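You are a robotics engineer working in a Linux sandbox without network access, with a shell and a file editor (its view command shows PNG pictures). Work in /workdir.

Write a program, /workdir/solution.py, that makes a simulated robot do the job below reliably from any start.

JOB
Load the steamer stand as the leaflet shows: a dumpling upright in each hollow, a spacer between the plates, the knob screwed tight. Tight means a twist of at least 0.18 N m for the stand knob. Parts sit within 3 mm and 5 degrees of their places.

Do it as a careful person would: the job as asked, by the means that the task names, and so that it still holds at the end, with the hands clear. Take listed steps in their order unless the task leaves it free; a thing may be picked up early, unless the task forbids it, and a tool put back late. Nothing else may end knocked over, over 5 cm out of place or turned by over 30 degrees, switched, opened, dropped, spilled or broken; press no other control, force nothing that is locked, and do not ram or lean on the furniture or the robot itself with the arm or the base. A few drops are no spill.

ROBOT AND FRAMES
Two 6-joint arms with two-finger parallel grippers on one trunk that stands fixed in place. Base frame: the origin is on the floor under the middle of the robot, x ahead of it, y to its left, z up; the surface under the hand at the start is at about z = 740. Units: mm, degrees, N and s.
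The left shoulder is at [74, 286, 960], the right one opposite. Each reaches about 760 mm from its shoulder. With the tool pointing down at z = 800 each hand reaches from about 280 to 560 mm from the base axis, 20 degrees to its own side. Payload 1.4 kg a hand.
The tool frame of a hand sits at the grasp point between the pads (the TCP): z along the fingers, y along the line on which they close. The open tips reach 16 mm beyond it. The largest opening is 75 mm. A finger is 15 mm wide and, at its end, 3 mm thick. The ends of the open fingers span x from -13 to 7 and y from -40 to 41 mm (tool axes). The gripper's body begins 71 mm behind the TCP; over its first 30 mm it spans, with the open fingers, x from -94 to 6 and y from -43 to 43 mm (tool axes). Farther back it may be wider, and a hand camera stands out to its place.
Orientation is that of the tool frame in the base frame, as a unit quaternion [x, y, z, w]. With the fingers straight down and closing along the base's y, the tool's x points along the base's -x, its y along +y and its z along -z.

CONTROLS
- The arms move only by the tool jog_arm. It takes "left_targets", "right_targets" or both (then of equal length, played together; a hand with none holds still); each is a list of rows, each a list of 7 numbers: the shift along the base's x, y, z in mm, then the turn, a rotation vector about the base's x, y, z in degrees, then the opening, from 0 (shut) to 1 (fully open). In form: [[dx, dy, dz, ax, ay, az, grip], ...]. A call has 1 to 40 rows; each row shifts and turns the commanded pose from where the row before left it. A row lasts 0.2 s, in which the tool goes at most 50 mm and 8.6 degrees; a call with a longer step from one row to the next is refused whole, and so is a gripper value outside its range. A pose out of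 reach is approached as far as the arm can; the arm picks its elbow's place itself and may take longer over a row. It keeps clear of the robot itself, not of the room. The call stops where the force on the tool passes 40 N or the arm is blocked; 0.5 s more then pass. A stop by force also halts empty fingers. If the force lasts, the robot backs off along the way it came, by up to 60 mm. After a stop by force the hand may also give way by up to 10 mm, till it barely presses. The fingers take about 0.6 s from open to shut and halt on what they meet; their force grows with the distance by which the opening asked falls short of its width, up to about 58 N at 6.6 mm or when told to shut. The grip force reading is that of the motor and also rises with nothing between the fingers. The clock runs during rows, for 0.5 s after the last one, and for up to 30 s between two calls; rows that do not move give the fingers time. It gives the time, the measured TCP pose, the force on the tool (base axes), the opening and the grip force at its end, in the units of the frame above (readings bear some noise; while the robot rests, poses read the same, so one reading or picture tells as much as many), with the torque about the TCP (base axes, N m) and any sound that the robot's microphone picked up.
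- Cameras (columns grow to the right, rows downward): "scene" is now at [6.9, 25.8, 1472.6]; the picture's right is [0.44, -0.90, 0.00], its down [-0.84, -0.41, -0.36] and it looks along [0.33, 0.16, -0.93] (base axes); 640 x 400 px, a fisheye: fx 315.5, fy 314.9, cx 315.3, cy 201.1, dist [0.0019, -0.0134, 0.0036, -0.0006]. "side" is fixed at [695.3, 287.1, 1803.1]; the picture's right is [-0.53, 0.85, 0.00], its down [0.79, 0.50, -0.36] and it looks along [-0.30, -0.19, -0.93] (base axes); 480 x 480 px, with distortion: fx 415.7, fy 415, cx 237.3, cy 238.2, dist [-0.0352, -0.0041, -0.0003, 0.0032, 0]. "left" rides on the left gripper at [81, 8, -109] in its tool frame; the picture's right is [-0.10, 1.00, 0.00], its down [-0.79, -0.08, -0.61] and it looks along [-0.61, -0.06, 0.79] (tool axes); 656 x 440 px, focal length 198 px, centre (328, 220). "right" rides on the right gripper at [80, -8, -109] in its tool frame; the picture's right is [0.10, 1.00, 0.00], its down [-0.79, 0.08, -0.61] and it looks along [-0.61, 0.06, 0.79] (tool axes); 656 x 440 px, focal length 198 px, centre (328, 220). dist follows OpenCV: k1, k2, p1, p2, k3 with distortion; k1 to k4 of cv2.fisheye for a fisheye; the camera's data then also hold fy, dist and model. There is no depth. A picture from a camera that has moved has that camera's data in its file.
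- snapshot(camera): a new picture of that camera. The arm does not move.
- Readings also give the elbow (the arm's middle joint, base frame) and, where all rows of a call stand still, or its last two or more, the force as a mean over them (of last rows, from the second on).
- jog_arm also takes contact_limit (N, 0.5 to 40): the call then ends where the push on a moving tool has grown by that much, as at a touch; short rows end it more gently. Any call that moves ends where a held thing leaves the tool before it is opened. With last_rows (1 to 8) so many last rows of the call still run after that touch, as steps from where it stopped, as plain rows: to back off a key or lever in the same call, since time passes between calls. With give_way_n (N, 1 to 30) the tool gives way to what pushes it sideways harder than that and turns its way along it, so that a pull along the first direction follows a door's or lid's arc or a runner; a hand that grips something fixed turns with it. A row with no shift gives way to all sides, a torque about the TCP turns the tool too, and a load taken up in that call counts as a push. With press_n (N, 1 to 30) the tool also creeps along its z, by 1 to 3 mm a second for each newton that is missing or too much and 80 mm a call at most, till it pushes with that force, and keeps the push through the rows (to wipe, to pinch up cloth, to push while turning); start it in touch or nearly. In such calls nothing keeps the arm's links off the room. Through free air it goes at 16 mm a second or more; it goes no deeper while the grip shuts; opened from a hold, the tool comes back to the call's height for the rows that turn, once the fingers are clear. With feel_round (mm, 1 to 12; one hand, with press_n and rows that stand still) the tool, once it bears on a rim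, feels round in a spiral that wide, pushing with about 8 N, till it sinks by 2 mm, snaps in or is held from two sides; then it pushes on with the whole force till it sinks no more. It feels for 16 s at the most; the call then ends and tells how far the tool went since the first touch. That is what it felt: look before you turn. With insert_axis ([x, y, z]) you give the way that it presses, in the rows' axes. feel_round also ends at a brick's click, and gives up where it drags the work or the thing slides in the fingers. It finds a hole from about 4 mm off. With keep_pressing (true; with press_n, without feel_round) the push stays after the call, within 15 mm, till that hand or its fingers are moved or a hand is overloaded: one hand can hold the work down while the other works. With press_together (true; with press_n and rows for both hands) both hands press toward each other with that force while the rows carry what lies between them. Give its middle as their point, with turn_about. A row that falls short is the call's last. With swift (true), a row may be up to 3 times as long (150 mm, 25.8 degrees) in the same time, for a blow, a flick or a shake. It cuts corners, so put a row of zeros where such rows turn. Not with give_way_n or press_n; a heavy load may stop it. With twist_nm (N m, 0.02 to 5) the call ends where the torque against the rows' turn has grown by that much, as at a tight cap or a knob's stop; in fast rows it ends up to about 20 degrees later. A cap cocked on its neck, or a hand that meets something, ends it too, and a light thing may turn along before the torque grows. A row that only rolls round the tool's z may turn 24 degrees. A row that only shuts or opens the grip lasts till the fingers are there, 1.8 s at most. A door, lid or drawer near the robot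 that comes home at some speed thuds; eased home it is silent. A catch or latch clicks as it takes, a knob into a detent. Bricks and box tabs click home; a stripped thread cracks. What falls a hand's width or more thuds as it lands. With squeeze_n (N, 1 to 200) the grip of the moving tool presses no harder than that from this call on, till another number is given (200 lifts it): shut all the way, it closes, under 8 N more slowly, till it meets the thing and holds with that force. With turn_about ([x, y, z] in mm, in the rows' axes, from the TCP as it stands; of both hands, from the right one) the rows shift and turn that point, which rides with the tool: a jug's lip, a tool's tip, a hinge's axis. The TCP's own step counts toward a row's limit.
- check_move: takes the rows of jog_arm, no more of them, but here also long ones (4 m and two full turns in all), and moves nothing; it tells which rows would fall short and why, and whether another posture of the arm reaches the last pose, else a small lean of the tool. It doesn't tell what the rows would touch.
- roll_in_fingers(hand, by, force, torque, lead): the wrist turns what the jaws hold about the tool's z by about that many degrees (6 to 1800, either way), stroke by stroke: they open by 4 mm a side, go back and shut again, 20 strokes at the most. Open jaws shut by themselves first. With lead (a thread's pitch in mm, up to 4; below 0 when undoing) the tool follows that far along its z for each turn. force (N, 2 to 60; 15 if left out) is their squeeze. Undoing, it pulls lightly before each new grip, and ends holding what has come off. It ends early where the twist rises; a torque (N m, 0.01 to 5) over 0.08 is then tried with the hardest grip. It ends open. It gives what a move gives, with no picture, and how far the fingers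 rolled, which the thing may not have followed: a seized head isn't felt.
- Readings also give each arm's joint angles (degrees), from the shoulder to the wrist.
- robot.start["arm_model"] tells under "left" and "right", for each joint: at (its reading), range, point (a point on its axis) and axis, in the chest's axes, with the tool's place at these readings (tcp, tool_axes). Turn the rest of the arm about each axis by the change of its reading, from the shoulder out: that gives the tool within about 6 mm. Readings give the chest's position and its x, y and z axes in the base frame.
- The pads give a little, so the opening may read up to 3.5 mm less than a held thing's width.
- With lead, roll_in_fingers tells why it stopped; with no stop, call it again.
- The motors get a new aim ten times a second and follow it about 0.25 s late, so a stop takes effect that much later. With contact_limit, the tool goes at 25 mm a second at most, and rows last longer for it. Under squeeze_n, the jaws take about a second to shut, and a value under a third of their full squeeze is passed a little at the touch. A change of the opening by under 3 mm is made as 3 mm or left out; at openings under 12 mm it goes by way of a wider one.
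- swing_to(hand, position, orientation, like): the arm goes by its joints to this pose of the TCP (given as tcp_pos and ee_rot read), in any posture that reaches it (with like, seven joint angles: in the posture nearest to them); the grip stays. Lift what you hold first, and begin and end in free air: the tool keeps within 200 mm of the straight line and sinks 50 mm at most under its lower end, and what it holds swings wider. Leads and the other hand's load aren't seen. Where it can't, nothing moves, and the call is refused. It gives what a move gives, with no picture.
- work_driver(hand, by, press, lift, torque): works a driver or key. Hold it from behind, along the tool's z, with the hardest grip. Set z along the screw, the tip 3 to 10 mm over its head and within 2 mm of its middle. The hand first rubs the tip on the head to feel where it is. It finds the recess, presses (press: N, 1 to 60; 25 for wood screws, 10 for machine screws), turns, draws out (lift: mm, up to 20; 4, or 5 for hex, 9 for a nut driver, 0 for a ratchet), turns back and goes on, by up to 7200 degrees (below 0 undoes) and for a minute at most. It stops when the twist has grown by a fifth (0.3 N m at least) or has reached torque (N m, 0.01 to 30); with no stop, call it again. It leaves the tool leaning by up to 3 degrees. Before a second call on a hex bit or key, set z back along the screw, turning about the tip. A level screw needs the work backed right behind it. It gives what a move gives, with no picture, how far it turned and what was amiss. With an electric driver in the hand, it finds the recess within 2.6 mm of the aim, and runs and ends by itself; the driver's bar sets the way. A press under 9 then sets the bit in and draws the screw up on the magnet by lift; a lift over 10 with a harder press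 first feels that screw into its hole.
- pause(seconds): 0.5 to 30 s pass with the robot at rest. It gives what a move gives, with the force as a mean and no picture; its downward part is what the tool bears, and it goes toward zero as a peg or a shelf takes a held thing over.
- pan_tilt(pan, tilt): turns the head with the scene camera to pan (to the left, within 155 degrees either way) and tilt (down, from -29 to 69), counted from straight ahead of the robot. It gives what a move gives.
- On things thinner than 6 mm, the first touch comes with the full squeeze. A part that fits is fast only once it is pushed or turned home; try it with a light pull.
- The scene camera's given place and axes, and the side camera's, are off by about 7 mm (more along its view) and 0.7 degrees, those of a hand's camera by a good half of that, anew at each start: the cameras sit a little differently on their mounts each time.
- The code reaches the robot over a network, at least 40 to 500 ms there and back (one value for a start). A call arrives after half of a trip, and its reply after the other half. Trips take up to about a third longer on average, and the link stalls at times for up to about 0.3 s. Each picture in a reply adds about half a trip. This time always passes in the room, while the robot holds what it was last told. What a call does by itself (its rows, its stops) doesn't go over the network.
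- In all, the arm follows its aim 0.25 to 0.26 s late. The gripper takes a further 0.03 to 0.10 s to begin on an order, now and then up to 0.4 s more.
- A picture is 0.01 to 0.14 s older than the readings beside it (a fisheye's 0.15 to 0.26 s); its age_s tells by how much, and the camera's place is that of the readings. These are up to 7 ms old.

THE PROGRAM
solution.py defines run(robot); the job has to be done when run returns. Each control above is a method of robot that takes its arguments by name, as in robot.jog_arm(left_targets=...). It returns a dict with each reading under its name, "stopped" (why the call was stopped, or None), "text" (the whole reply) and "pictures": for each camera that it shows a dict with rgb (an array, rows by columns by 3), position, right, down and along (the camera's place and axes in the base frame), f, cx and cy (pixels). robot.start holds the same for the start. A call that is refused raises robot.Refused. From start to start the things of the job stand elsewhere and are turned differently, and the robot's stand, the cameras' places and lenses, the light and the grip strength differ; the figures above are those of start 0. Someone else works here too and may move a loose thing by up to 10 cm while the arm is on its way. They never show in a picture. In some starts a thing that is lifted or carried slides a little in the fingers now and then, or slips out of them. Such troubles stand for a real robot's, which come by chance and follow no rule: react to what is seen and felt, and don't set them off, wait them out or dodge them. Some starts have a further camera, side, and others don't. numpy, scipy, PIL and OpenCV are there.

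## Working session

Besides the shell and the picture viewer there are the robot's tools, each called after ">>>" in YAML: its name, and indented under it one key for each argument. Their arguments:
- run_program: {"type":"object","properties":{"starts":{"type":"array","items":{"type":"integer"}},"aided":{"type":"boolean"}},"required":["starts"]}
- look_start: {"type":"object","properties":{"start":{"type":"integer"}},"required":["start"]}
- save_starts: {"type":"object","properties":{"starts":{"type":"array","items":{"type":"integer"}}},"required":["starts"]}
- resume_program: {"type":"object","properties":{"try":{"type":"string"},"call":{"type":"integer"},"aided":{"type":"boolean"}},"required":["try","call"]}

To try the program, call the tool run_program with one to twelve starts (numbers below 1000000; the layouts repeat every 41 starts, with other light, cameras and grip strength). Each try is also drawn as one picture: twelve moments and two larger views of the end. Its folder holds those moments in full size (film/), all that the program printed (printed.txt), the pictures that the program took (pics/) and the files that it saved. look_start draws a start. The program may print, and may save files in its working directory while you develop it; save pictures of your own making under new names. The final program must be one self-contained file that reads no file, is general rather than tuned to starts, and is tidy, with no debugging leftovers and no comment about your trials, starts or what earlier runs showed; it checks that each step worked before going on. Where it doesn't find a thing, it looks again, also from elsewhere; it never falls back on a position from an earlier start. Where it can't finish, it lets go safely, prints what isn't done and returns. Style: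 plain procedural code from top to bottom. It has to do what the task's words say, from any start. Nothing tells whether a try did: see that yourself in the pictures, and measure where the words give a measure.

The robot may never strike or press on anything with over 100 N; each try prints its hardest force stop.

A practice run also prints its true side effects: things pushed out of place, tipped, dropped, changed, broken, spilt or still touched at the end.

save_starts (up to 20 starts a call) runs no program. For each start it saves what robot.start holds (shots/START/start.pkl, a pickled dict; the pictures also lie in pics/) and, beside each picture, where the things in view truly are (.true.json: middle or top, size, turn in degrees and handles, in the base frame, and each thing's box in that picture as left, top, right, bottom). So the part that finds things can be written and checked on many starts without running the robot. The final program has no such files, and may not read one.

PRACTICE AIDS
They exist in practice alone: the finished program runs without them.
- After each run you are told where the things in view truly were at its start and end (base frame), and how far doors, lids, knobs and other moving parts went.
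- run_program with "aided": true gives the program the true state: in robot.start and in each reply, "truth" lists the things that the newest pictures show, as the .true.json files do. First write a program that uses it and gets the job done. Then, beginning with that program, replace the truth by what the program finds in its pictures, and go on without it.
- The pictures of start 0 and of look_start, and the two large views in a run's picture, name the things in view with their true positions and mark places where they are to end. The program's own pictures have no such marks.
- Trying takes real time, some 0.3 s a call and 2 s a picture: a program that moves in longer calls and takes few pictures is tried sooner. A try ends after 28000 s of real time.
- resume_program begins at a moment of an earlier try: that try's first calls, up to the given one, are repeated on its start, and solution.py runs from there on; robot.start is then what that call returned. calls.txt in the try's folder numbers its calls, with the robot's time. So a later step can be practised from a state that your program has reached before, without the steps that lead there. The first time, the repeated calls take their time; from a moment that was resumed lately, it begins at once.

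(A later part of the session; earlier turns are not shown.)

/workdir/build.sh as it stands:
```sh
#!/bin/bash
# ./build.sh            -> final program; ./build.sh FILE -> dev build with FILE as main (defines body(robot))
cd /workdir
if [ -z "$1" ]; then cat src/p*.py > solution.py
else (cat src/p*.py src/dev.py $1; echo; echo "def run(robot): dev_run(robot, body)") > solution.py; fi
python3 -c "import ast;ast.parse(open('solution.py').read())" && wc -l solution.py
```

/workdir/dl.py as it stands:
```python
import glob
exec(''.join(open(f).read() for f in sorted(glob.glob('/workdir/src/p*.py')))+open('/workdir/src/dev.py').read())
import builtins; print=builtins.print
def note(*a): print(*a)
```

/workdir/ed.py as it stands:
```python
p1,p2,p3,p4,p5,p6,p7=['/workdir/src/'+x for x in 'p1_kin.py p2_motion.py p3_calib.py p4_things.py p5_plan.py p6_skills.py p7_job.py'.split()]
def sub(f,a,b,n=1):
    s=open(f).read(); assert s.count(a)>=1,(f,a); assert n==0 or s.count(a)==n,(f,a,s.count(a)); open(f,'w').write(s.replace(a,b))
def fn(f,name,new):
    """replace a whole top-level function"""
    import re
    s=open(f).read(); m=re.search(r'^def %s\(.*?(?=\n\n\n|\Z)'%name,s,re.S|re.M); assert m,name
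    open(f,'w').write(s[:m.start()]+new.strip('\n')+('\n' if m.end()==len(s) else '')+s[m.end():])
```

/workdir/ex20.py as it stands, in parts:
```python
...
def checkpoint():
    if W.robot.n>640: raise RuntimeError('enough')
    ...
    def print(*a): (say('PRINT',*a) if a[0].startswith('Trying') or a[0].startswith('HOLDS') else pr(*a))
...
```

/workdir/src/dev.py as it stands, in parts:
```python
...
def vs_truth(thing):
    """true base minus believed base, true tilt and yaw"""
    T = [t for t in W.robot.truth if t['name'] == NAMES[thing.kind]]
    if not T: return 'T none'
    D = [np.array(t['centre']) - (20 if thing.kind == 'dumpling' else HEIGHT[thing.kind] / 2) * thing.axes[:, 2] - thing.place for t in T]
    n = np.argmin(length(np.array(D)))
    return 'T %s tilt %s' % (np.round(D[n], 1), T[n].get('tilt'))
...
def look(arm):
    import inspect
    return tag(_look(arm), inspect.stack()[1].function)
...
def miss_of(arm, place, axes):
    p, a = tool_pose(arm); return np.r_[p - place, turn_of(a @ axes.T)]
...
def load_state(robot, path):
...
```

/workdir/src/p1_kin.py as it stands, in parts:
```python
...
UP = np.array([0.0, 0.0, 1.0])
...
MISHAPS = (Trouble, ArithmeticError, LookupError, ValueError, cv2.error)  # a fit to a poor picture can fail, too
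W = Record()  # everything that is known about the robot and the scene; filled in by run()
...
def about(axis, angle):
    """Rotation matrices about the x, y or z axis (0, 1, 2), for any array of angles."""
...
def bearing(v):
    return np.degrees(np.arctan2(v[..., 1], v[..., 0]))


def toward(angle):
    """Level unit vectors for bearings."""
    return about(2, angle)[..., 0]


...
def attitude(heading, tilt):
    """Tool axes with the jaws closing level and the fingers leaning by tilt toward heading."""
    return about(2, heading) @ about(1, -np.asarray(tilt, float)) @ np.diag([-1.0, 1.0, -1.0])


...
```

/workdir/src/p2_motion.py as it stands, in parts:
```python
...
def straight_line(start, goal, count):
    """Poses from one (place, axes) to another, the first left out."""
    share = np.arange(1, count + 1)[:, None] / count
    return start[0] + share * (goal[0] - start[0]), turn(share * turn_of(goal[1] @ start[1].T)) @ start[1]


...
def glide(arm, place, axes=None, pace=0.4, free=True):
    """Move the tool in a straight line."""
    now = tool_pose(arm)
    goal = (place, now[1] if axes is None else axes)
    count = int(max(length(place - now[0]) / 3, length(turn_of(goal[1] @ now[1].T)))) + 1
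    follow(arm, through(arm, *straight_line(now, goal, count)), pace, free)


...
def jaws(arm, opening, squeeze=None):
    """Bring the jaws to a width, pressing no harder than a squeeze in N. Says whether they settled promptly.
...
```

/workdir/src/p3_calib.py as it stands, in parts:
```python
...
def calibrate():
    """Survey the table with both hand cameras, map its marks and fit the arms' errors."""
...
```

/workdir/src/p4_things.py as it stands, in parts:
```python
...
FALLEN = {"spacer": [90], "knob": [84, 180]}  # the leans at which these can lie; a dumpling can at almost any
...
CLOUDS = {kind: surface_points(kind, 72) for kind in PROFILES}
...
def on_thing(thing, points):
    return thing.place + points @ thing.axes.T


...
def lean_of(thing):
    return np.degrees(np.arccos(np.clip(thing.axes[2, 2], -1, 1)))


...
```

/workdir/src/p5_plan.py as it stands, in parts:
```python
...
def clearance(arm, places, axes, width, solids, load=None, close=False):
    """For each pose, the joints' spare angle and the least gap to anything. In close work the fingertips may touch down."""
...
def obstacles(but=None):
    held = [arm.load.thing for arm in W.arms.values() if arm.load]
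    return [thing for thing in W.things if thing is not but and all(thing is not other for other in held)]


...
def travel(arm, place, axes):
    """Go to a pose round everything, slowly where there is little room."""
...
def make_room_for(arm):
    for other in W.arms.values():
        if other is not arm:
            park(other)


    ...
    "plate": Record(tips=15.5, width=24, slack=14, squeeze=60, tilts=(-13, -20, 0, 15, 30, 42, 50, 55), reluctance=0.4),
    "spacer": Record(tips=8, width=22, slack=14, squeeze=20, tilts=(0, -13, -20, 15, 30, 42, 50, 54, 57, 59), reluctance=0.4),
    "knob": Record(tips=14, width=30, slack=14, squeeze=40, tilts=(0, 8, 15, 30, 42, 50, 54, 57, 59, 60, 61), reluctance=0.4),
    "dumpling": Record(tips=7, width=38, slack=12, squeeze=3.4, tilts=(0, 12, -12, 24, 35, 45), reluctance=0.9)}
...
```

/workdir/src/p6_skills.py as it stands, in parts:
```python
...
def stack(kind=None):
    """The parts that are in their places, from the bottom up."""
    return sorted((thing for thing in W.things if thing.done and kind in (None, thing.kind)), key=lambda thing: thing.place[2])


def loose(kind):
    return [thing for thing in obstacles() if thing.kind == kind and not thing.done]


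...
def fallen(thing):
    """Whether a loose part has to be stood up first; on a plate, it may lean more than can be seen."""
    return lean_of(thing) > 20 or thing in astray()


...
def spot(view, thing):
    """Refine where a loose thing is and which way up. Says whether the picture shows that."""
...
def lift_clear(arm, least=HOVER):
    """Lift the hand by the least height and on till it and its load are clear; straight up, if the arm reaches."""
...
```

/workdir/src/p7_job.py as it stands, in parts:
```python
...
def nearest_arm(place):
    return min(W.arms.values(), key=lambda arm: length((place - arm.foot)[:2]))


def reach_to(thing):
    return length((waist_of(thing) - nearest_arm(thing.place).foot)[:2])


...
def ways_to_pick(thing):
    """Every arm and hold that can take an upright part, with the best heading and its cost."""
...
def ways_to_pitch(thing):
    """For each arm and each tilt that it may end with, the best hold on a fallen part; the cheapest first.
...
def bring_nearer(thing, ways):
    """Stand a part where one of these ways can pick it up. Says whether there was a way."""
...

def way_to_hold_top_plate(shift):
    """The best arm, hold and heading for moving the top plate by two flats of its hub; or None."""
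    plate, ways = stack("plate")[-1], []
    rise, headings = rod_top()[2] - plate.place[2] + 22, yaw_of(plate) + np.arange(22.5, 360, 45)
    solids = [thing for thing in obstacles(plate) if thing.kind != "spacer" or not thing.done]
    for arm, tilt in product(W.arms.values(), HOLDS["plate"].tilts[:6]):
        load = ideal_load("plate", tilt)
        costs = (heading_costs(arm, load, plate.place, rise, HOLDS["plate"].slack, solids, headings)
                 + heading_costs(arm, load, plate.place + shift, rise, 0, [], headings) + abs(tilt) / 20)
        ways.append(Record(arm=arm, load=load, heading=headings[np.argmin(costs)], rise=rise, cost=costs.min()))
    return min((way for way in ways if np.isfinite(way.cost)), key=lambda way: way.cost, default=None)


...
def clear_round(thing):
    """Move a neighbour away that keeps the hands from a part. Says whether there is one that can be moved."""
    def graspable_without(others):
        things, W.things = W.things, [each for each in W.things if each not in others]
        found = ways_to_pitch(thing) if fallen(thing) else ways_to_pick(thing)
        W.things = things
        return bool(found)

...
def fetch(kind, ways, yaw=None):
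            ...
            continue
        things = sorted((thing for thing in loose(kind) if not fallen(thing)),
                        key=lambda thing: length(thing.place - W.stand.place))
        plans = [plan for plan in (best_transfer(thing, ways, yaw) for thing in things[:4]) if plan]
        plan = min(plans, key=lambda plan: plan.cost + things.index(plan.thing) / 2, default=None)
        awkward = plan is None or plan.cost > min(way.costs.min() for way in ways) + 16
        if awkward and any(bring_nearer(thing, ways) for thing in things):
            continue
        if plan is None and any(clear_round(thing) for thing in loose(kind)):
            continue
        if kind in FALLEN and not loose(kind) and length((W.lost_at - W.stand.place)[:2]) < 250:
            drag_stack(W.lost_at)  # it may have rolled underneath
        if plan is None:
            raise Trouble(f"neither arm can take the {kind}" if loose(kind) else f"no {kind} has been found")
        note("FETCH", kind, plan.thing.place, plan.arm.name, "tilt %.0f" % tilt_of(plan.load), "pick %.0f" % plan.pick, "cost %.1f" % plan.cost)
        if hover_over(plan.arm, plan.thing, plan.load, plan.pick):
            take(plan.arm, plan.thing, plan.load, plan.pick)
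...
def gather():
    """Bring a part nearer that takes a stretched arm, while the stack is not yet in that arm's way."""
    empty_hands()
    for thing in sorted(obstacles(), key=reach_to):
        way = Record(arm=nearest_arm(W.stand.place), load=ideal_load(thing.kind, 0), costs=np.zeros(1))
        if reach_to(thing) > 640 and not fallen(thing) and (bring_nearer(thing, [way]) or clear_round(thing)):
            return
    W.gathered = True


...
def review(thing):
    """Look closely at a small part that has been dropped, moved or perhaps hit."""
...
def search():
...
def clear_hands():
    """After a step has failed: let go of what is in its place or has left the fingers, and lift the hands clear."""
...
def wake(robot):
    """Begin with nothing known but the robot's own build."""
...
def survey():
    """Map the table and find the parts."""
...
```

```bash
cd /workdir && sed -n '/^def send/,/^def within_row/p' src/p2_motion.py | head -75; PYTHONPATH=. python3 - <<'E' 2>&1 | tail
from ed import *
sub(p7,'''def way_to_hold_top_plate(shift):''','''def raking_poses(arm, thing, roll, tilt, aside):
    """The poses, from free air and back to it, by which the back of a finger draws a part in by its far edge."""
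    way, points = bearing(thing.place - arm.foot), on_thing(thing, CLOUDS[thing.kind])
    axes, inward = attitude(way + aside, tilt) @ about(2, roll), -toward(way)
    heights = points @ (UP - 0.4 * inward)
    touch = points[heights > heights.max() - 0.5].mean(0) - axes @ [0, -4.5 * np.sign(roll), 9]
    free = thing.place + 110 * inward + 110 * UP, attitude(way, 45)
    return [free] + [(touch + up * UP + far * inward, axes) for up, far in [(30, 0), (-4, 0), (-4, 55), (30, 55)]] + [free]


def rake_in(thing):
    """Draw a spacer or the knob nearer that no hold reaches. Says whether there was a way.

    The hand lies on its side for this: without the camera under it, it reaches farther.
    """
    def cost(style):
        poses = raking_poses(arm, thing, *style)
        places, axes = map(np.concatenate, zip(*(straight_line(a, b, 5) for a, b in zip(poses, poses[1:]))))
        spare, gaps = map(np.min, clearance(arm, places, axes, 0, obstacles(thing)))
        return 25 / min(spare, 15) + 40 / min(gaps, 14) + style[1] / 10 if spare > 3 and gaps > 4 else np.inf

    if thing.kind not in FALLEN or reach_to(thing) < 640:
        return False
    arm = nearest_arm(thing.place)
    style = min(product((90, -90), range(45, 71, 5), range(-30, 31, 15)), key=cost)
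    if not np.isfinite(cost(style)):
        return False
    free, over = raking_poses(arm, thing, *style)[:2]
    note("RAKE", thing.kind, thing.place, "%.0f" % reach_to(thing), arm.name, style, "cost %.1f" % cost(style), vs_truth(thing))
    make_room_for(arm)
    jaws(arm, 0, 20)
    travel(arm, *free)
    try:
        glide(arm, *over)
        if spot(look(arm), thing) and np.isfinite(cost(style)):
            poses = raking_poses(arm, thing, *style)
            for pose in poses[1:4]:
                glide(arm, *pose, 0.15, False)
                note("rake", miss_of(arm, *pose), arm.force)
            thing.place = thing.place + poses[3][0] - poses[2][0]
    finally:
        lift_clear(arm, 30)
        glide(arm, *free)
    thing.sure = False
    review(thing)
    return True


def way_to_hold_top_plate(shift):''')
sub(p7,'(bring_nearer(thing, [way]) or clear_round(thing)):','(bring_nearer(thing, [way]) or clear_round(thing) or rake_in(thing)):')
sub(p7,'any(clear_round(thing) for thing in loose(kind)):','any(clear_round(thing) or rake_in(thing) for thing in loose(kind)):')
E
cat > z5.py <<'E'
exec(open('dl.py').read())
import glob,time
for run in ('067_start68','067_start24'):
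    load_state(None, glob.glob(f'runs/{run}/state_*')[0])
    for thing in [t for t in W.things if t.kind in FALLEN]:
        arm=nearest_arm(thing.place); t0=time.time(); out=[]
        for style in product((90, -90), range(45, 71, 5), range(-30, 31, 15)):
            poses = raking_poses(arm, thing, *style)
            places, axes = map(np.concatenate, zip(*(straight_line(a, b, 5) for a, b in zip(poses, poses[1:]))))
            spare, gaps = map(np.min, clearance(arm, places, axes, 0, obstacles(thing)))
            out.append((round(25 / min(spare, 15) + 40 / min(gaps, 14) + style[1] / 10 if spare > 3 and gaps > 4 else np.inf,1),style,round(spare,1),round(gaps,1)))
        print(run,thing.kind,round(reach_to(thing)),arm.name,'%.1fs'%(time.time()-t0),[(float(a),b,float(c),float(d)) for a,b,c,d in sorted(out)[:3]],'max spare',max(o[2] for o in out))
E
python3 z5.py 2>&1 | tail -12
```

```text
def send(arm, aims, **options):
    """Play a list of commanded joint angles.

    Says whether the command stands: a stop makes the measured poses the commanded ones.
    """
    while len(aims):
        aims = within_row_limits(arm, aims)
        (rows, aim), aims = rows_for(arm, aims[:40]), aims[40:]
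        try:
            reply = W.robot.jog_arm(**{arm.name + "_targets": rows}, **options)
        except W.robot.Refused as refusal:
            raise Trouble(f"a move of the {arm.name} arm was refused: {refusal}")
        arm.aim, stop = aim, reply["stopped"] or ""
        for each in W.arms.values():
            read_arm(each, reply)
            each.aim = each.q if stop else each.aim
        # A stretched arm trails its command so far that it can count as blocked when it has arrived.
        trails = "blocked" in stop and f"row {len(rows)} " in stop and length(arm.force) < 8
        if stop and not trails:
            arm.slips += "left the tool" in stop
            raise Trouble(f"the {arm.name} arm stopped short: {stop}")
        if "out of reach" in reply["text"]:
            arm.aim = arm.q
            with suppress(W.robot.Refused):  # rows count from the commanded pose, so that has to be known again
                W.robot.swing_to(hand=arm.name, position=reply[arm.name + "_tcp_pos"],
                                 orientation=reply[arm.name + "_ee_rot"], like=np.insert(arm.q, 2, 0).tolist())
            raise Trouble(f"the {arm.name} arm has come to the end of its reach")
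        if "leant on" in reply["text"]:
            raise Trouble(f"the {arm.name} arm has brushed against something")
    return not stop


def trailing_terms(arm, q, way):
    own, borne = gravity_torques(arm, q)
    return np.stack([way + 0 * own, way * abs(own + borne), 1 + 0 * own, own, borne], -1)


def trailing(arm, q, way):
    """How far the command has to lead the joints while they move this way (-1 to 1)."""
    return (trailing_terms(arm, q, way) * arm.trailing).sum(-1)


def learn_trailing(arm, way):
    """Refine the model of the joints that have just moved (way is 0 for the others), unless something held them back."""
    terms = trailing_terms(arm, arm.q, way)
    gains = np.einsum("nij,nj->ni", arm.trailing_doubt, terms)
    spreads, surprises = (gains * terms).sum(1) + 0.04, arm.aim - arm.q - trailing(arm, arm.q, way)
    held_back = (way != 0) & (surprises ** 2 > 25 * spreads)
    if held_back.any(): note("HELD BACK", surprises, way)
    for n in np.flatnonzero(way * (not held_back.any())):
        arm.trailing[n] += gains[n] / spreads[n] * np.clip(surprises[n], -2 * spreads[n] ** 0.5, 2 * spreads[n] ** 0.5)
        arm.trailing_doubt[n] -= np.outer(gains[n], gains[n]) / spreads[n]
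    arm.trailing_doubt[:, 2, 2] += 0.0005 * (way != 0) + 0.005 * held_back


def follow(arm, path, pace=1.0, free=True):
    """Go along a dense path of motor angles, leading each joint by its friction."""
    path = np.vstack([arm.q, path])
    places, axes, _ = forward(arm, path)
    effort = np.maximum.reduce([length(np.diff(places, axis=0)) / 36,
                                length(turn_of(axes[1:] @ axes[:-1].transpose(0, 2, 1))) / 5.5,
                                abs(np.diff(path, axis=0)).max(1) / 9])
    progress = np.r_[0, np.cumsum(effort / pace + 1e-6)]
    count = int(np.ceil(1.2 * progress[-1])) + 1
    eased = progress[-1] * np.interp(np.arange(1, count + 1) / count, [0, 0.1, 0.8, 1], [0, 0.06, 0.88, 1])
    goals = np.stack([np.interp(eased, progress, joint) for joint in path.T], 1)
    steps = np.diff(np.vstack([arm.q, goals]), axis=0)
    middle = trailing(arm, arm.q, 0)
    way = np.clip((arm.aim - arm.q - middle) / (trailing(arm, arm.q, 1) - middle), -1, 1)
    ways = []
    for step in steps:
        way = np.clip(way + step / 0.08, -1, 1)
        ways.append(way)
    aims = np.clip(goals + trailing(arm, goals, np.array(ways)), arm.low + 0.3, arm.high - 0.3)
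    if send(arm, np.vstack([aims, aims[-1]])) and free:
067_start68 spacer 719 right 1.1s [(21.0, (-90, 60, 0), 4.1, 4.5), (inf, (-90, 45, -30), -123.6, 0.0), (inf, (-90, 45, -15), -56.0, 0.0)] max spare 23.9
067_start68 spacer 706 right 1.3s [(10.1, (-90, 55, 15), 14.6, 17.2), (10.5, (-90, 60, 0), 16.6, 17.2), (10.5, (-90, 60, 15), 19.4, 17.8)] max spare 28.5
067_start68 knob 609 right 1.6s [(9.0, (-90, 45, -30), 22.1, 18.7), (9.0, (-90, 45, -15), 43.6, 16.8), (9.0, (-90, 45, 0), 30.4, 14.1)] max spare 48.2
067_start24 spacer 660 right 1.5s [(9.0, (90, 45, -15), 16.5, 16.1), (9.5, (90, 50, -15), 17.2, 13.9), (9.5, (90, 50, 0), 25.3, 16.1)] max spare 37.7
067_start24 spacer 725 left 1.3s [(inf, (-90, 45, -30), -81.8, -2.8), (inf, (-90, 45, -15), -36.9, -2.8), (inf, (-90, 45, 0), -21.5, -4.6)] max spare 23.9
067_start24 knob 727 right 0.8s [(inf, (-90, 45, -30), -185.9, 0.0), (inf, (-90, 45, -15), -99.4, 0.0), (inf, (-90, 45, 0), -59.9, 0.0)] max spare -4.2
```

```bash
cd /workdir && cat > z6.py <<'E'
exec(open('dl.py').read())
import glob,time
for run in ('067_start68','067_start24'):
    load_state(None, glob.glob(f'runs/{run}/state_*')[0])
    for thing in [t for t in W.things if t.kind in FALLEN and reach_to(t)>710]:
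        arm=nearest_arm(thing.place); print(run,thing.kind,round(reach_to(thing)),arm.name)
        for style in product((90, -90), (55,60,65,70,75), (-15,0,15)):
            if style[2]*style[0]>0: continue
            poses = raking_poses(arm, thing, *style)
            s,g=clearance(arm,np.array([p[0] for p in poses[:5]]),np.array([p[1] for p in poses[:5]]),0,obstacles(thing))
            s2,g2=clearance(arm,*straight_line(poses[0],poses[1],6),0,obstacles(thing))
            if s[2]>-12: print('  ',style,s.round(),g.round(),'| in',s2.round(),g2.round())
    print([(t.kind,t.place.round()) for t in W.things if t.kind!='dumpling'])
E
python3 z6.py 2>&1 | tail -50
```

```text
   (90, 65, -15) [47. 23. 19. 23. 23.] [45. 21. -5. -5. 28.] | in [48. 49. 48. 45. 37. 23.] [45. 41. 45. 45. 36. 21.]
   (90, 65, 0) [47. 17. 12. 31. 31.] [45. 26. -3. -3. 24.] | in [41. 38. 35. 31. 25. 17.] [45. 45. 45. 45. 34. 26.]
   (90, 70, -15) [47. 24. 24. 24. 24.] [ 45.  14. -13.  -9.  24.] | in [50. 54. 55. 52. 40. 24.] [45. 37. 45. 40. 29. 14.]
   (90, 70, 0) [47. 23. 17. 31. 31.] [ 45.  18. -12.  -8.  18.] | in [44. 43. 41. 39. 33. 23.] [45. 42. 45. 42. 27. 18.]
   (90, 75, -15) [47. 25. 25. 25. 25.] [ 45.   7. -11. -13.  19.] | in [53. 59. 57. 52. 41. 25.] [45. 33. 45. 34. 23.  7.]
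   (90, 75, 0) [47. 26. 19. 31. 31.] [ 45.  10.  -9. -11.  12.] | in [47. 48. 48. 45. 38. 26.] [45. 39. 41. 37. 21. 10.]
   (-90, 55, 0) [47. -3. -8. 30. 30.] [45.  0.  0. 11. 40.] | in [36. 27. 19. 12.  5. -3.] [45. 45. 45. 45. 45.  0.]
   (-90, 55, 15) [47.  4.  2. 18. 18.] [45. 42. 14.  7. 37.] | in [41. 37. 32. 26. 17.  4.] [45. 45. 45. 45. 44. 42.]
   (-90, 60, 0) [47.  8.  4. 29. 29.] [45. 37. 11.  7. 34.] | in [39. 32. 27. 22. 16.  8.] [45. 45. 45. 45. 45. 37.]
   (-90, 60, 15) [47. 16. 12. 19. 19.] [45. 35.  5.  2. 29.] | in [44. 43. 40. 36. 28. 16.] [45. 45. 45. 45. 38. 35.]
   (-90, 65, 0) [47. 17. 12. 29. 29.] [45. 30.  5.  4. 28.] | in [41. 37. 34. 31. 25. 17.] [45. 45. 45. 45. 40. 30.]
   (-90, 65, 15) [47. 20. 19. 20. 20.] [45. 27. -1. -2. 22.] | in [47. 48. 48. 44. 37. 20.] [45. 45. 45. 45. 31. 27.]
   (-90, 70, 0) [47. 23. 16. 29. 29.] [45. 22.  4.  3. 23.] | in [44. 42. 41. 38. 32. 23.] [45. 45. 45. 45. 35. 22.]
   (-90, 70, 15) [47. 22. 22. 22. 22.] [ 45.  19. -10.  -8.  15.] | in [50. 54. 55. 52. 38. 22.] [45. 45. 45. 44. 25. 19.]
   (-90, 75, 0) [47. 26. 18. 28. 28.] [45. 15.  4.  3. 18.] | in [46. 47. 47. 45. 38. 26.] [45. 45. 45. 45. 31. 15.]
   (-90, 75, 15) [47. 23. 23. 23. 23.] [ 45.  10.  -7. -12.   8.] | in [53. 59. 57. 51. 39. 23.] [45. 45. 45. 40. 19. 10.]
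[('stand', array([570.,   5., 740.])), ('plate', array([451., 194., 740.])), ('plate', array([498., 467., 740.])), ('plate', array([615., 312., 740.])), ('spacer', array([ 768., -177.,  740.])), ('spacer', array([732., -83., 740.])), ('knob', array([ 664., -222.,  740.]))]
067_start24 spacer 725 left
   (90, 55, -15) [54. 10.  8. 19. 19.] [ -3.  -2.  -4. -17.  -2.] | in [49. 45. 40. 33. 24. 10.] [ 0. -0. -0.  3. -2. -2.]
   (90, 55, 0) [54. -1. -5. 30. 30.] [-3.  0.  0. -3. -3.] | in [43. 34. 26. 19. 11. -1.] [-2.  4. -2. 11. 24.  0.]
   (90, 60, -15) [54. 20. 19. 20. 20.] [ -3.  -1.  -3. -20.  -3.] | in [52. 51. 48. 43. 35. 20.] [ 1. -2. -2.  0. -3. -1.]
   (90, 60, 0) [54. 14. 10. 30. 30.] [-3. 17. 16. -2. -2.] | in [46. 40. 34. 29. 23. 14.] [-2.  2. -2.  6. 22. 17.]
   (90, 65, -15) [54. 21. 21. 21. 21.] [ -3.  -4.  -9. -16.  -6.] | in [55. 56. 56. 53. 37. 21.] [-0. -2. -5. -2. -4. -4.]
   (90, 65, 0) [54. 24. 19. 29. 29.] [-3. 19. 15. -3. -3.] | in [49. 45. 42. 38. 33. 24.] [-2.  1. -1.  2. 19. 19.]
   (90, 70, -15) [54. 22. 22. 22. 22.] [ -3. -14. -16.  -9.  -3.] | in [58. 62. 62. 54. 38. 22.] [ -1.  -0.  -4.  -2.  -4. -14.]
   (90, 70, 0) [54. 29. 24. 29. 29.] [-3. 18. 12. -5. -3.] | in [52. 50. 49. 46. 40. 29.] [-3.  0. -3. -1. 15. 18.]
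   (90, 75, -15) [54. 23. 23. 23. 23.] [ -3. -12. -15.  -9.  -3.] | in [61. 66. 61. 52. 39. 23.] [ -2.  -2.  -2.  -3.  -6. -12.]
   (90, 75, 0) [54. 29. 26. 28. 29.] [ -3.  14.   4. -10.  -3.] | in [54. 55. 56. 53. 44. 29.] [-3.  0. -3. -2. 11. 14.]
   (-90, 55, 0) [54. -0. -5. 32. 32.] [-3.  0.  0. -3. -3.] | in [43. 34. 26. 19. 11. -0.] [-2. -1. -4.  6.  9.  0.]
   (-90, 55, 15) [54. 10.  8. 21. 21.] [ -3.  -2.  -2. -12.  -3.] | in [49. 44. 40. 33. 24. 10.] [-5. -0. -3. -2. -0. -2.]
   (-90, 60, 0) [54. 14. 10. 31. 31.] [-3.  3.  3. -3. -3.] | in [46. 40. 34. 29. 23. 14.] [-1. -1. -2.  2.  8.  3.]
   (-90, 60, 15) [54. 21. 19. 21. 21.] [ -3.  -2.  -2. -18.  -5.] | in [52. 51. 48. 43. 35. 21.] [-4. -1. -3. -3. -1. -2.]
   (-90, 65, 0) [54. 24. 19. 31. 31.] [-3.  3.  3. -3. -3.] | in [49. 45. 42. 38. 33. 24.] [-1.  0. -2. -1.  5.  3.]
   (-90, 65, 15) [54. 22. 22. 22. 22.] [ -3.  -2. -12. -16.  -8.] | in [55. 56. 56. 53. 39. 22.] [-3. -2. -3. -2. -1. -2.]
   (-90, 70, 0) [54. 30. 24. 31. 31.] [-3.  3.  3. -5. -1.] | in [52. 50. 49. 46. 40. 30.] [ 0. -2. -3. -2.  4.  3.]
   (-90, 70, 15) [54. 23. 23. 23. 23.] [ -3. -13. -15.  -9.  -3.] | in [58. 62. 62. 56. 40. 23.] [ -2.  -1.  -3.  -3.  -3. -13.]
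   (-90, 75, 0) [54. 30. 26. 28. 30.] [ -3.   1.   1. -10.  -1.] | in [54. 55. 56. 53. 45. 30.] [-1. -4. -4. -5.  5.  1.]
   (-90, 75, 15) [54. 25. 25. 25. 25.] [ -3. -14. -17.  -7.  -3.] | in [61. 66. 61. 52. 41. 25.] [ -1.  -3.  -3.  -5.  -7. -14.]
067_start24 knob 727 right
   (90, 65, -15) [23. -5. -7. 20. 20.] [45.  0.  0. 14. 44.] | in [22. 23. 22. 18. 10. -5.] [45. 42. 45. 45. 45.  0.]
   (90, 70, -15) [23.  2. -4. 21. 21.] [45. 29.  0. 13. 42.] | in [25. 28. 29. 26. 18.  2.] [45. 37. 44. 45. 45. 29.]
   (90, 70, 0) [23. -5. -8. 28. 28.] [45.  0.  0. 19. 44.] | in [19. 17. 15. 12.  5. -5.] [45. 43. 45. 45. 45.  0.]
   (90, 75, -15) [23.  7. -3. 22. 22.] [45. 21.  0. 10. 36.] | in [28. 34. 36. 33. 24.  7.] [45. 33. 41. 40. 42. 21.]
   (90, 75, 0) [23. -3. -7. 28. 28.] [45.  0.  0. 12. 38.] | in [22. 22. 22. 19. 12. -3.] [45. 39. 42. 45. 45.  0.]
   (-90, 65, 15) [23. -5. -7. 23. 23.] [45.  0.  0. 11. 42.] | in [23. 23. 22. 18. 10. -5.] [45. 45. 45. 45. 45.  0.]
   (-90, 70, 0) [23. -5. -8. 31. 31.] [45.  0.  0.  5. 39.] | in [19. 17. 15. 12.  5. -5.] [45. 45. 45. 45. 45.  0.]
   (-90, 70, 15) [23.  2. -4. 24. 24.] [45. 31.  0.  7. 40.] | in [26. 28. 29. 26. 18.  2.] [45. 45. 45. 45. 45. 31.]
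   (-90, 75, 0) [23. -3. -7. 31. 31.] [45.  0.  0.  3. 33.] | in [22. 22. 22. 19. 12. -3.] [45. 45. 45. 45. 42.  0.]
   (-90, 75, 15) [23.  7. -3. 26. 26.] [45. 23.  0.  2. 33.] | in [28. 34. 36. 33. 24.  7.] [45. 45. 45. 45. 45. 23.]
[('stand', array([584.,  82., 740.])), ('plate', array([439., 261., 740.])), ('plate', array([468., 483., 740.])), ('plate', array([643., 377., 740.])), ('spacer', array([ 697., -128.,  740.])), ('spacer', array([726.,  13., 740.])), ('knob', array([ 772., -150.,  740.]))]
```

```bash
cd /workdir && PYTHONPATH=. python3 - <<'E' 2>&1 | tail
from ed import *
fn(p7,'raking_poses','''def raking_poses(thing, roll, tilt, aside, short):
    """The poses, from free air and back to it, by which the back of a finger draws a part in by its far edge, or short of it."""
    way, points = bearing(thing.place - nearest_arm(thing.place).foot), on_thing(thing, CLOUDS[thing.kind])
    axes, inward = attitude(way - aside * np.sign(roll), tilt) @ about(2, roll), -toward(way)
    heights = points @ (UP - 0.4 * inward)
    touch = points[heights > heights.max() - 0.5].mean(0) + short * inward - axes @ [0, -4.5 * np.sign(roll), 9]
    free = thing.place + 110 * inward + 110 * UP, attitude(way, 45)
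    return [free] + [(touch + up * UP + far * inward, axes) for up, far in [(30, 0), (-4, 0), (-4, 55), (30, 55)]] + [free]


def raking_cost(thing, style):
    poses = raking_poses(thing, *style)
    places, axes = map(np.concatenate, zip(*(straight_line(a, b, 4) for a, b in zip(poses, poses[1:]))))
    spare, gaps = map(np.min, clearance(nearest_arm(thing.place), places, axes, 0, obstacles(thing)))
    return 25 / min(spare, 15) + 40 / min(gaps, 14) + style[1] / 10 + style[3] / 2 if spare > 2 and gaps > 5 else np.inf


def way_to_rake(thing):
    """The best style in which to draw a far spacer or knob nearer; or None.

    The hand lies on its side for this: without the camera under it, it reaches farther than any hold.
    """
    if thing.kind not in FALLEN or reach_to(thing) < 640:
        return None
    style = min(product((90, -90), range(50, 76, 5), (0, 8, 15), SHORTS), key=lambda style: raking_cost(thing, style))
    return style if np.isfinite(raking_cost(thing, style)) else None
''')
fn(p7,'rake_in','''def rake_in(thing):
    """Draw a far part nearer along the table. Says whether there was a way."""
    arm, style = nearest_arm(thing.place), way_to_rake(thing)
    if style is None:
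        return False
    free, over = raking_poses(thing, *style)[:2]
    note("RAKE", thing.kind, thing.place, "%.0f" % reach_to(thing), arm.name, style, "cost %.1f" % raking_cost(thing, style), vs_truth(thing))
    make_room_for(arm)
    jaws(arm, 0, 20)
    travel(arm, *free)
    try:
        glide(arm, *over)
        if spot(look(arm), thing) and np.isfinite(raking_cost(thing, style)):
            poses = raking_poses(thing, *style)
            for pose in poses[1:4]:
                glide(arm, *pose, 0.15, False)
                note("rake", miss_of(arm, *pose), arm.force)
            thing.place = thing.place + poses[3][0] - poses[2][0]
    finally:
        lift_clear(arm, 30)
        glide(arm, *free)
    thing.sure = False
    review(thing)
    return True
''')
sub(p7,'def raking_poses(','SHORTS = (0, 6, 12)\n\n\ndef raking_poses(')
sub(p7,'(bring_nearer(thing, [way]) or clear_round(thing) or rake_in(thing)):','(bring_nearer(thing, [way]) or rake_in(thing) or clear_round(thing)):')
sub(p7,'any(clear_round(thing) or rake_in(thing) for thing in loose(kind)):','any(rake_in(thing) or clear_round(thing) for thing in loose(kind)):')
sub(p7,'''        found = ways_to_pitch(thing) if fallen(thing) else ways_to_pick(thing)
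''','''        found = (ways_to_pitch(thing) if fallen(thing) else ways_to_pick(thing)) or way_to_rake(thing)
''')
sub(p5,'tilts=(0, -13, -20, 15, 30, 42, 50, 54, 57, 59)','tilts=(0, -13, -20, 15, 30, 42, 50, 54, 57)')
sub(p5,'tilts=(0, 8, 15, 30, 42, 50, 54, 57, 59, 60, 61)','tilts=(0, 8, 15, 30, 42, 50, 54, 57)')
E
cat > ex22.py <<'E'
def body(robot):
    global SHORTS
    wake(robot); calibrate(); survey()
    def attempt(step):
        try: step()
        except MISHAPS as trouble:
            print('TROUBLE', trouble); clear_hands(); search()
    while not stack('stand'): checkpoint(); attempt(place_stand)
    far = max(reach_to(t) for t in W.things if t.kind in FALLEN) > 710
    if not far:
        for n, t in enumerate(sorted([t for t in W.things if t.kind in FALLEN and reach_to(t) > 640], key=reach_to)):
            SHORTS = ((12, 0, 6)[n],); before = t.place.copy(); checkpoint()
            attempt(lambda: print('forced', t.kind, SHORTS, rake_in(t), (t.place - before).round(), round(lean_of(t)), vs_truth(t)))
        return
    for _ in range(9):
        if W.gathered: break
        checkpoint(); attempt(gather)
    print([(t.kind, round(reach_to(t)), round(lean_of(t))) for t in W.things if t.kind in FALLEN])
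E
./build.sh ex22.py
```

```text
2818 solution.py
```

>>> run_program:
  starts: [24,65,27,68,42,72]
  aided: true

```text
start 24: the program ran to its end; ended at 618 s after 234 calls; force stops 0; side effects: none; picture: runs/068_start24/film.png
truly, at the start (base frame, mm): steamer stand middle [591.0, 83.0, 824.0], turned -111.0 degrees; steamer plate middle [446.0, 265.0, 754.0], turned -90.0 degrees; rice dumpling middle [417.0, -84.0, 764.0], turned -96.0 degrees; rice dumpling middle [410.0, -151.0, 764.0], turned -59.0 degrees; rice dumpling middle [402.0, -219.0, 764.0], turned -22.0 degrees; rice dumpling middle [395.0, -287.0, 764.0], turned 15.0 degrees; brass spacer middle [729.0, 14.0, 752.0], turned 85.0 degrees; steamer plate middle [477.0, 488.0, 754.0], turned -85.0 degrees; rice dumpling middle [485.0, -91.0, 764.0], turned -59.0 degrees; rice dumpling middle [477.0, -159.0, 764.0], turned -22.0 degrees; rice dumpling middle [470.0, -227.0, 764.0], turned 15.0 degrees; rice dumpling middle [463.0, -294.0, 764.0], turned 52.0 degrees; brass spacer middle [700.0, -127.0, 752.0], turned -88.0 degrees; steamer plate middle [651.0, 380.0, 754.0], turned -41.0 degrees; rice dumpling middle [552.0, -99.0, 764.0], turned -22.0 degrees; rice dumpling middle [545.0, -166.0, 764.0], turned 15.0 degrees
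truly, at the end (base frame, mm): steamer stand middle [404.0, 89.0, 824.0], turned -119.0 degrees; steamer plate middle [446.0, 265.0, 754.0], turned -90.0 degrees; rice dumpling middle [417.0, -84.0, 764.0], turned -96.0 degrees; rice dumpling middle [410.0, -151.0, 764.0], turned -59.0 degrees; rice dumpling middle [402.0, -219.0, 764.0], turned -22.0 degrees; rice dumpling middle [395.0, -287.0, 764.0], turned 15.0 degrees; brass spacer middle [548.0, 196.0, 752.0], turned 122.0 degrees; steamer plate middle [477.0, 488.0, 754.0], turned -85.0 degrees; rice dumpling middle [485.0, -91.0, 764.0], turned -59.0 degrees; rice dumpling middle [477.0, -159.0, 764.0], turned -22.0 degrees; rice dumpling middle [470.0, -227.0, 764.0], turned 15.0 degrees; rice dumpling middle [463.0, -294.0, 764.0], turned 52.0 degrees; brass spacer middle [531.0, 147.0, 752.0], turned -53.0 degrees; steamer plate middle [651.0, 380.0, 754.0], turned -41.0 degrees; rice dumpling middle [552.0, -99.0, 764.0], turned -22.0 degrees; rice dumpling middle [545.0, -166.0, 764.0], turned 15.0 degrees
[104 253s] TROUBLE the spacer is not where it was
[126 314s] TROUBLE the spacer is not where it was
 in body
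    print([(t.kind, round(reach_to(t)), round(lean_of(t))) for t in W.things if t.kind in FALLEN])
    ~~~~~^^^^^^^^^^^^^^^^^^^^^^^^^^^^^^^^^^^^^^^^^^^^^^^^^^^^^^^^^^^^^^^^^^^^^^^^^^^^^^^^^^^^^^^^^
  File "solution.py", line 2728, in print
    say('PRINT', *a); _print(LOG[-1].replace('PRINT ','')[:120]) if not a[0].startswith('   [') else 0
                                                                        ^^^^^^^^^^^^^^^
AttributeError: 'list' object has no attribute 'startswith'

real 379 cpu 62

start 65: the program ran to its end; ended at 672 s after 231 calls; force stops 0; side effects: none; picture: runs/068_start65/film.png
truly, at the start (base frame, mm): steamer stand middle [591.0, 83.0, 824.0], turned -111.0 degrees; steamer plate middle [446.0, 265.0, 754.0], turned -90.0 degrees; rice dumpling middle [417.0, -84.0, 764.0], turned -96.0 degrees; rice dumpling middle [410.0, -151.0, 764.0], turned -59.0 degrees; rice dumpling middle [402.0, -219.0, 764.0], turned -22.0 degrees; rice dumpling middle [395.0, -287.0, 764.0], turned 15.0 degrees; brass spacer middle [729.0, 14.0, 752.0], turned 85.0 degrees; steamer plate middle [477.0, 488.0, 754.0], turned -85.0 degrees; rice dumpling middle [485.0, -91.0, 764.0], turned -59.0 degrees; rice dumpling middle [477.0, -159.0, 764.0], turned -22.0 degrees; rice dumpling middle [470.0, -227.0, 764.0], turned 15.0 degrees; rice dumpling middle [463.0, -294.0, 764.0], turned 52.0 degrees; brass spacer middle [700.0, -127.0, 752.0], turned -88.0 degrees; steamer plate middle [651.0, 380.0, 754.0], turned -41.0 degrees; rice dumpling middle [552.0, -99.0, 764.0], turned -22.0 degrees; rice dumpling middle [545.0, -166.0, 764.0], turned 15.0 degrees
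truly, at the end (base frame, mm): steamer stand middle [403.0, 82.0, 824.0], turned -118.0 degrees; steamer plate middle [446.0, 265.0, 754.0], turned -90.0 degrees; rice dumpling middle [417.0, -84.0, 764.0], turned -96.0 degrees; rice dumpling middle [410.0, -151.0, 764.0], turned -59.0 degrees; rice dumpling middle [402.0, -219.0, 764.0], turned -22.0 degrees; rice dumpling middle [395.0, -287.0, 764.0], turned 15.0 degrees; brass spacer middle [373.0, 583.0, 752.0], turned 154.0 degrees; steamer plate middle [477.0, 488.0, 754.0], turned -85.0 degrees; rice dumpling middle [485.0, -91.0, 764.0], turned -59.0 degrees; rice dumpling middle [477.0, -159.0, 764.0], turned -22.0 degrees; rice dumpling middle [470.0, -227.0, 764.0], turned 15.0 degrees; rice dumpling middle [463.0, -294.0, 764.0], turned 52.0 degrees; brass spacer middle [532.0, 132.0, 752.0], turned -63.0 degrees; steamer plate middle [651.0, 380.0, 754.0], turned -41.0 degrees; rice dumpling middle [552.0, -99.0, 764.0], turned -22.0 degrees; rice dumpling middle [545.0, -166.0, 764.0], turned 15.0 degrees
[101 273s] TROUBLE the spacer is not where it was
[225 663s] TROUBLE the knob is not where it was
 in body
    print([(t.kind, round(reach_to(t)), round(lean_of(t))) for t in W.things if t.kind in FALLEN])
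    ~~~~~^^^^^^^^^^^^^^^^^^^^^^^^^^^^^^^^^^^^^^^^^^^^^^^^^^^^^^^^^^^^^^^^^^^^^^^^^^^^^^^^^^^^^^^^^
  File "solution.py", line 2728, in print
    say('PRINT', *a); _print(LOG[-1].replace('PRINT ','')[:120]) if not a[0].startswith('   [') else 0
                                                                        ^^^^^^^^^^^^^^^
AttributeError: 'list' object has no attribute 'startswith'

real 374 cpu 61

start 27: the program ran to its end; ended at 605 s after 244 calls; force stops 0; side effects: none; picture: runs/068_start27/film.png
truly, at the start (base frame, mm): steamer stand middle [574.0, 6.0, 824.0], turned -83.0 degrees; steamer plate middle [453.0, 197.0, 754.0], turned -97.0 degrees; rice dumpling middle [396.0, -195.0, 764.0], turned -86.0 degrees; rice dumpling middle [401.0, -263.0, 764.0], turned -49.0 degrees; rice dumpling middle [407.0, -331.0, 764.0], turned -12.0 degrees; rice dumpling middle [412.0, -398.0, 764.0], turned 25.0 degrees; brass spacer middle [731.0, -82.0, 752.0], turned -96.0 degrees; steamer plate middle [502.0, 471.0, 754.0], turned -75.0 degrees; rice dumpling middle [464.0, -190.0, 764.0], turned -49.0 degrees; rice dumpling middle [469.0, -257.0, 764.0], turned -12.0 degrees; rice dumpling middle [474.0, -325.0, 764.0], turned 25.0 degrees; rice dumpling middle [480.0, -393.0, 764.0], turned 62.0 degrees; brass spacer middle [767.0, -176.0, 752.0], turned -115.0 degrees; steamer plate middle [618.0, 315.0, 754.0], turned -50.0 degrees; rice dumpling middle [532.0, -184.0, 764.0], turned -12.0 degrees; rice dumpling middle [537.0, -252.0, 764.0], turned 25.0 degrees
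truly, at the end (base frame, mm): steamer stand middle [399.0, -72.0, 824.0], turned -103.0 degrees; steamer plate middle [453.0, 197.0, 754.0], turned -97.0 degrees; rice dumpling middle [396.0, -195.0, 764.0], turned -86.0 degrees; rice dumpling middle [401.0, -263.0, 764.0], turned -49.0 degrees; rice dumpling middle [407.0, -331.0, 764.0], turned -12.0 degrees; rice dumpling middle [412.0, -398.0, 764.0], turned 25.0 degrees; brass spacer middle [480.0, -496.0, 752.0], turned -130.0 degrees; steamer plate middle [502.0, 471.0, 754.0], turned -75.0 degrees; rice dumpling middle [464.0, -190.0, 764.0], turned -49.0 degrees; rice dumpling middle [469.0, -257.0, 764.0], turned -12.0 degrees; rice dumpling middle [474.0, -325.0, 764.0], turned 25.0 degrees; rice dumpling middle [480.0, -393.0, 764.0], turned 62.0 degrees; brass spacer middle [415.0, -514.0, 752.0], turned -154.0 degrees; steamer plate middle [618.0, 315.0, 754.0], turned -50.0 degrees; rice dumpling middle [532.0, -184.0, 764.0], turned -12.0 degrees; rice dumpling middle [537.0, -252.0, 764.0], turned 25.0 degrees
[80 210s] TROUBLE the spacer is not where it was
[135 338s] TROUBLE the spacer is not where it was
[157 396s] TROUBLE the spacer is not where it was
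[195 507s] TROUBLE the spacer is not where it was
[217 564s] TROUBLE the spacer is not where it was
 in body
    print([(t.kind, round(reach_to(t)), round(lean_of(t))) for t in W.things if t.kind in FALLEN])
    ~~~~~^^^^^^^^^^^^^^^^^^^^^^^^^^^^^^^^^^^^^^^^^^^^^^^^^^^^^^^^^^^^^^^^^^^^^^^^^^^^^^^^^^^^^^^^^
  File "solution.py", line 2728, in print
    say('PRINT', *a); _print(LOG[-1].replace('PRINT ','')[:120]) if not a[0].startswith('   [') else 0
                                                                        ^^^^^^^^^^^^^^^
AttributeError: 'list' object has no attribute 'startswith'

real 364 cpu 69

start 68: the program ran to its end; ended at 356 s after 155 calls; force stops 0; side effects: none; picture: runs/068_start68/film.png
truly, at the start (base frame, mm): steamer stand middle [574.0, 6.0, 824.0], turned -83.0 degrees; steamer plate middle [453.0, 197.0, 754.0], turned -97.0 degrees; rice dumpling middle [396.0, -195.0, 764.0], turned -86.0 degrees; rice dumpling middle [401.0, -263.0, 764.0], turned -49.0 degrees; rice dumpling middle [407.0, -331.0, 764.0], turned -12.0 degrees; rice dumpling middle [412.0, -398.0, 764.0], turned 25.0 degrees; brass spacer middle [731.0, -82.0, 752.0], turned -96.0 degrees; steamer plate middle [502.0, 471.0, 754.0], turned -75.0 degrees; rice dumpling middle [464.0, -190.0, 764.0], turned -49.0 degrees; rice dumpling middle [469.0, -257.0, 764.0], turned -12.0 degrees; rice dumpling middle [474.0, -325.0, 764.0], turned 25.0 degrees; rice dumpling middle [480.0, -393.0, 764.0], turned 62.0 degrees; brass spacer middle [767.0, -176.0, 752.0], turned -115.0 degrees; steamer plate middle [618.0, 315.0, 754.0], turned -50.0 degrees; rice dumpling middle [532.0, -184.0, 764.0], turned -12.0 degrees; rice dumpling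 middle [537.0, -252.0, 764.0], turned 25.0 degrees
truly, at the end (base frame, mm): steamer stand middle [399.0, -71.0, 824.0], turned -101.0 degrees; steamer plate middle [453.0, 197.0, 754.0], turned -97.0 degrees; rice dumpling middle [396.0, -195.0, 764.0], turned -86.0 degrees; rice dumpling middle [401.0, -263.0, 764.0], turned -49.0 degrees; rice dumpling middle [407.0, -331.0, 764.0], turned -12.0 degrees; rice dumpling middle [412.0, -398.0, 764.0], turned 25.0 degrees; brass spacer middle [477.0, -511.0, 752.0], turned -141.0 degrees; steamer plate middle [502.0, 471.0, 754.0], turned -75.0 degrees; rice dumpling middle [464.0, -190.0, 764.0], turned -49.0 degrees; rice dumpling middle [469.0, -257.0, 764.0], turned -12.0 degrees; rice dumpling middle [474.0, -325.0, 764.0], turned 25.0 degrees; rice dumpling middle [480.0, -393.0, 764.0], turned 62.0 degrees; brass spacer middle [415.0, -512.0, 752.0], turned -166.0 degrees; steamer plate middle [618.0, 315.0, 754.0], turned -50.0 degrees; rice dumpling middle [532.0, -184.0, 764.0], turned -12.0 degrees; rice dumpling middle [537.0, -252.0, 764.0], turned 25.0 degrees
[102 249s] TROUBLE the spacer is not where it was
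[124 308s] TROUBLE the spacer is not where it was
 in body
    print([(t.kind, round(reach_to(t)), round(lean_of(t))) for t in W.things if t.kind in FALLEN])
    ~~~~~^^^^^^^^^^^^^^^^^^^^^^^^^^^^^^^^^^^^^^^^^^^^^^^^^^^^^^^^^^^^^^^^^^^^^^^^^^^^^^^^^^^^^^^^^
  File "solution.py", line 2728, in print
    say('PRINT', *a); _print(LOG[-1].replace('PRINT ','')[:120]) if not a[0].startswith('   [') else 0
                                                                        ^^^^^^^^^^^^^^^
AttributeError: 'list' object has no attribute 'startswith'

real 249 cpu 44

start 42: the program ran to its end; ended at 317 s after 109 calls; force stops 0; side effects: none; picture: runs/068_start42/film.png
truly, at the start (base frame, mm): steamer stand middle [531.0, 56.0, 824.0], turned -94.0 degrees; steamer plate middle [395.0, 244.0, 754.0], turned -78.0 degrees; rice dumpling middle [365.0, -96.0, 764.0], turned -89.0 degrees; rice dumpling middle [367.0, -164.0, 764.0], turned -52.0 degrees; rice dumpling middle [368.0, -232.0, 764.0], turned -15.0 degrees; rice dumpling middle [370.0, -300.0, 764.0], turned 22.0 degrees; brass spacer middle [714.0, 39.0, 752.0], turned 58.0 degrees; steamer plate middle [396.0, 465.0, 754.0], turned -70.0 degrees; rice dumpling middle [433.0, -94.0, 764.0], turned -52.0 degrees; rice dumpling middle [435.0, -162.0, 764.0], turned -15.0 degrees; rice dumpling middle [436.0, -230.0, 764.0], turned 22.0 degrees; rice dumpling middle [438.0, -298.0, 764.0], turned 59.0 degrees; brass spacer middle [685.0, -156.0, 752.0], turned -118.0 degrees; steamer plate middle [578.0, 367.0, 754.0], turned -44.0 degrees; rice dumpling middle [501.0, -92.0, 764.0], turned -15.0 degrees; rice dumpling middle [503.0, -160.0, 764.0], turned 22.0 degrees
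truly, at the end (base frame, mm): steamer stand middle [352.0, 64.0, 824.0], turned -107.0 degrees; steamer plate middle [395.0, 244.0, 754.0], turned -78.0 degrees; rice dumpling middle [365.0, -96.0, 764.0], turned -89.0 degrees; rice dumpling middle [367.0, -164.0, 764.0], turned -52.0 degrees; rice dumpling middle [368.0, -232.0, 764.0], turned -15.0 degrees; rice dumpling middle [370.0, -300.0, 764.0], turned 22.0 degrees; brass spacer middle [709.0, 42.0, 752.0], turned 58.0 degrees; steamer plate middle [396.0, 465.0, 754.0], turned -70.0 degrees; rice dumpling middle [433.0, -94.0, 764.0], turned -52.0 degrees; rice dumpling middle [435.0, -162.0, 764.0], turned -15.0 degrees; rice dumpling middle [436.0, -230.0, 764.0], turned 22.0 degrees; rice dumpling middle [438.0, -298.0, 764.0], turned 59.0 degrees; brass spacer middle [683.0, -156.0, 752.0], turned -118.0 degrees; steamer plate middle [578.0, 367.0, 754.0], turned -44.0 degrees; rice dumpling middle [501.0, -92.0, 764.0], turned -15.0 degrees; rice dumpling middle [503.0, -160.0, 764.0], turned 22.0 degrees
[80 233s] TROUBLE the spacer is not where it was
[103 308s] TROUBLE the spacer is not where it was
real 193 cpu 31

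start 72: the program ran to its end; ended at 160 s after 69 calls; force stops 0; side effects: none; picture: runs/068_start72/film.png
truly, at the start (base frame, mm): steamer stand middle [605.0, 0.0, 824.0], turned -28.0 degrees; steamer plate middle [452.0, 199.0, 754.0], turned -87.0 degrees; rice dumpling middle [401.0, -179.0, 764.0], turned -83.0 degrees; rice dumpling middle [410.0, -247.0, 764.0], turned -46.0 degrees; rice dumpling middle [418.0, -314.0, 764.0], turned -9.0 degrees; rice dumpling middle [427.0, -382.0, 764.0], turned 28.0 degrees; brass spacer middle [686.0, -164.0, 752.0], turned -97.0 degrees; steamer plate middle [446.0, 415.0, 754.0], turned -70.0 degrees; rice dumpling middle [469.0, -171.0, 764.0], turned -46.0 degrees; rice dumpling middle [477.0, -238.0, 764.0], turned -9.0 degrees; rice dumpling middle [486.0, -306.0, 764.0], turned 28.0 degrees; rice dumpling middle [494.0, -373.0, 764.0], turned 65.0 degrees; brass spacer middle [670.0, -216.0, 752.0], turned -90.0 degrees; steamer plate middle [627.0, 312.0, 754.0], turned -56.0 degrees; rice dumpling middle [536.0, -162.0, 764.0], turned -9.0 degrees; rice dumpling middle [545.0, -230.0, 764.0], turned 28.0 degrees
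truly, at the end (base frame, mm): steamer stand middle [399.0, -49.0, 824.0], turned -17.0 degrees; steamer plate middle [452.0, 199.0, 754.0], turned -87.0 degrees; rice dumpling middle [401.0, -179.0, 764.0], turned -83.0 degrees; rice dumpling middle [410.0, -247.0, 764.0], turned -46.0 degrees; rice dumpling middle [418.0, -314.0, 764.0], turned -9.0 degrees; rice dumpling middle [427.0, -382.0, 764.0], turned 28.0 degrees; brass spacer middle [686.0, -164.0, 752.0], turned -97.0 degrees; steamer plate middle [446.0, 415.0, 754.0], turned -70.0 degrees; rice dumpling middle [469.0, -171.0, 764.0], turned -46.0 degrees; rice dumpling middle [477.0, -238.0, 764.0], turned -9.0 degrees; rice dumpling middle [486.0, -306.0, 764.0], turned 28.0 degrees; rice dumpling middle [494.0, -373.0, 764.0], turned 65.0 degrees; brass spacer middle [670.0, -216.0, 752.0], turned -90.0 degrees; steamer plate middle [627.0, 312.0, 754.0], turned -56.0 degrees; rice dumpling middle [536.0, -162.0, 764.0], turned -9.0 degrees; rice dumpling middle [545.0, -230.0, 764.0], turned 28.0 degrees
[69 160s] forced spacer (12,) False [0. 0. 0.] 0 T [-0.4 -0.3  0. ] tilt 0
real 127 cpu 27
```

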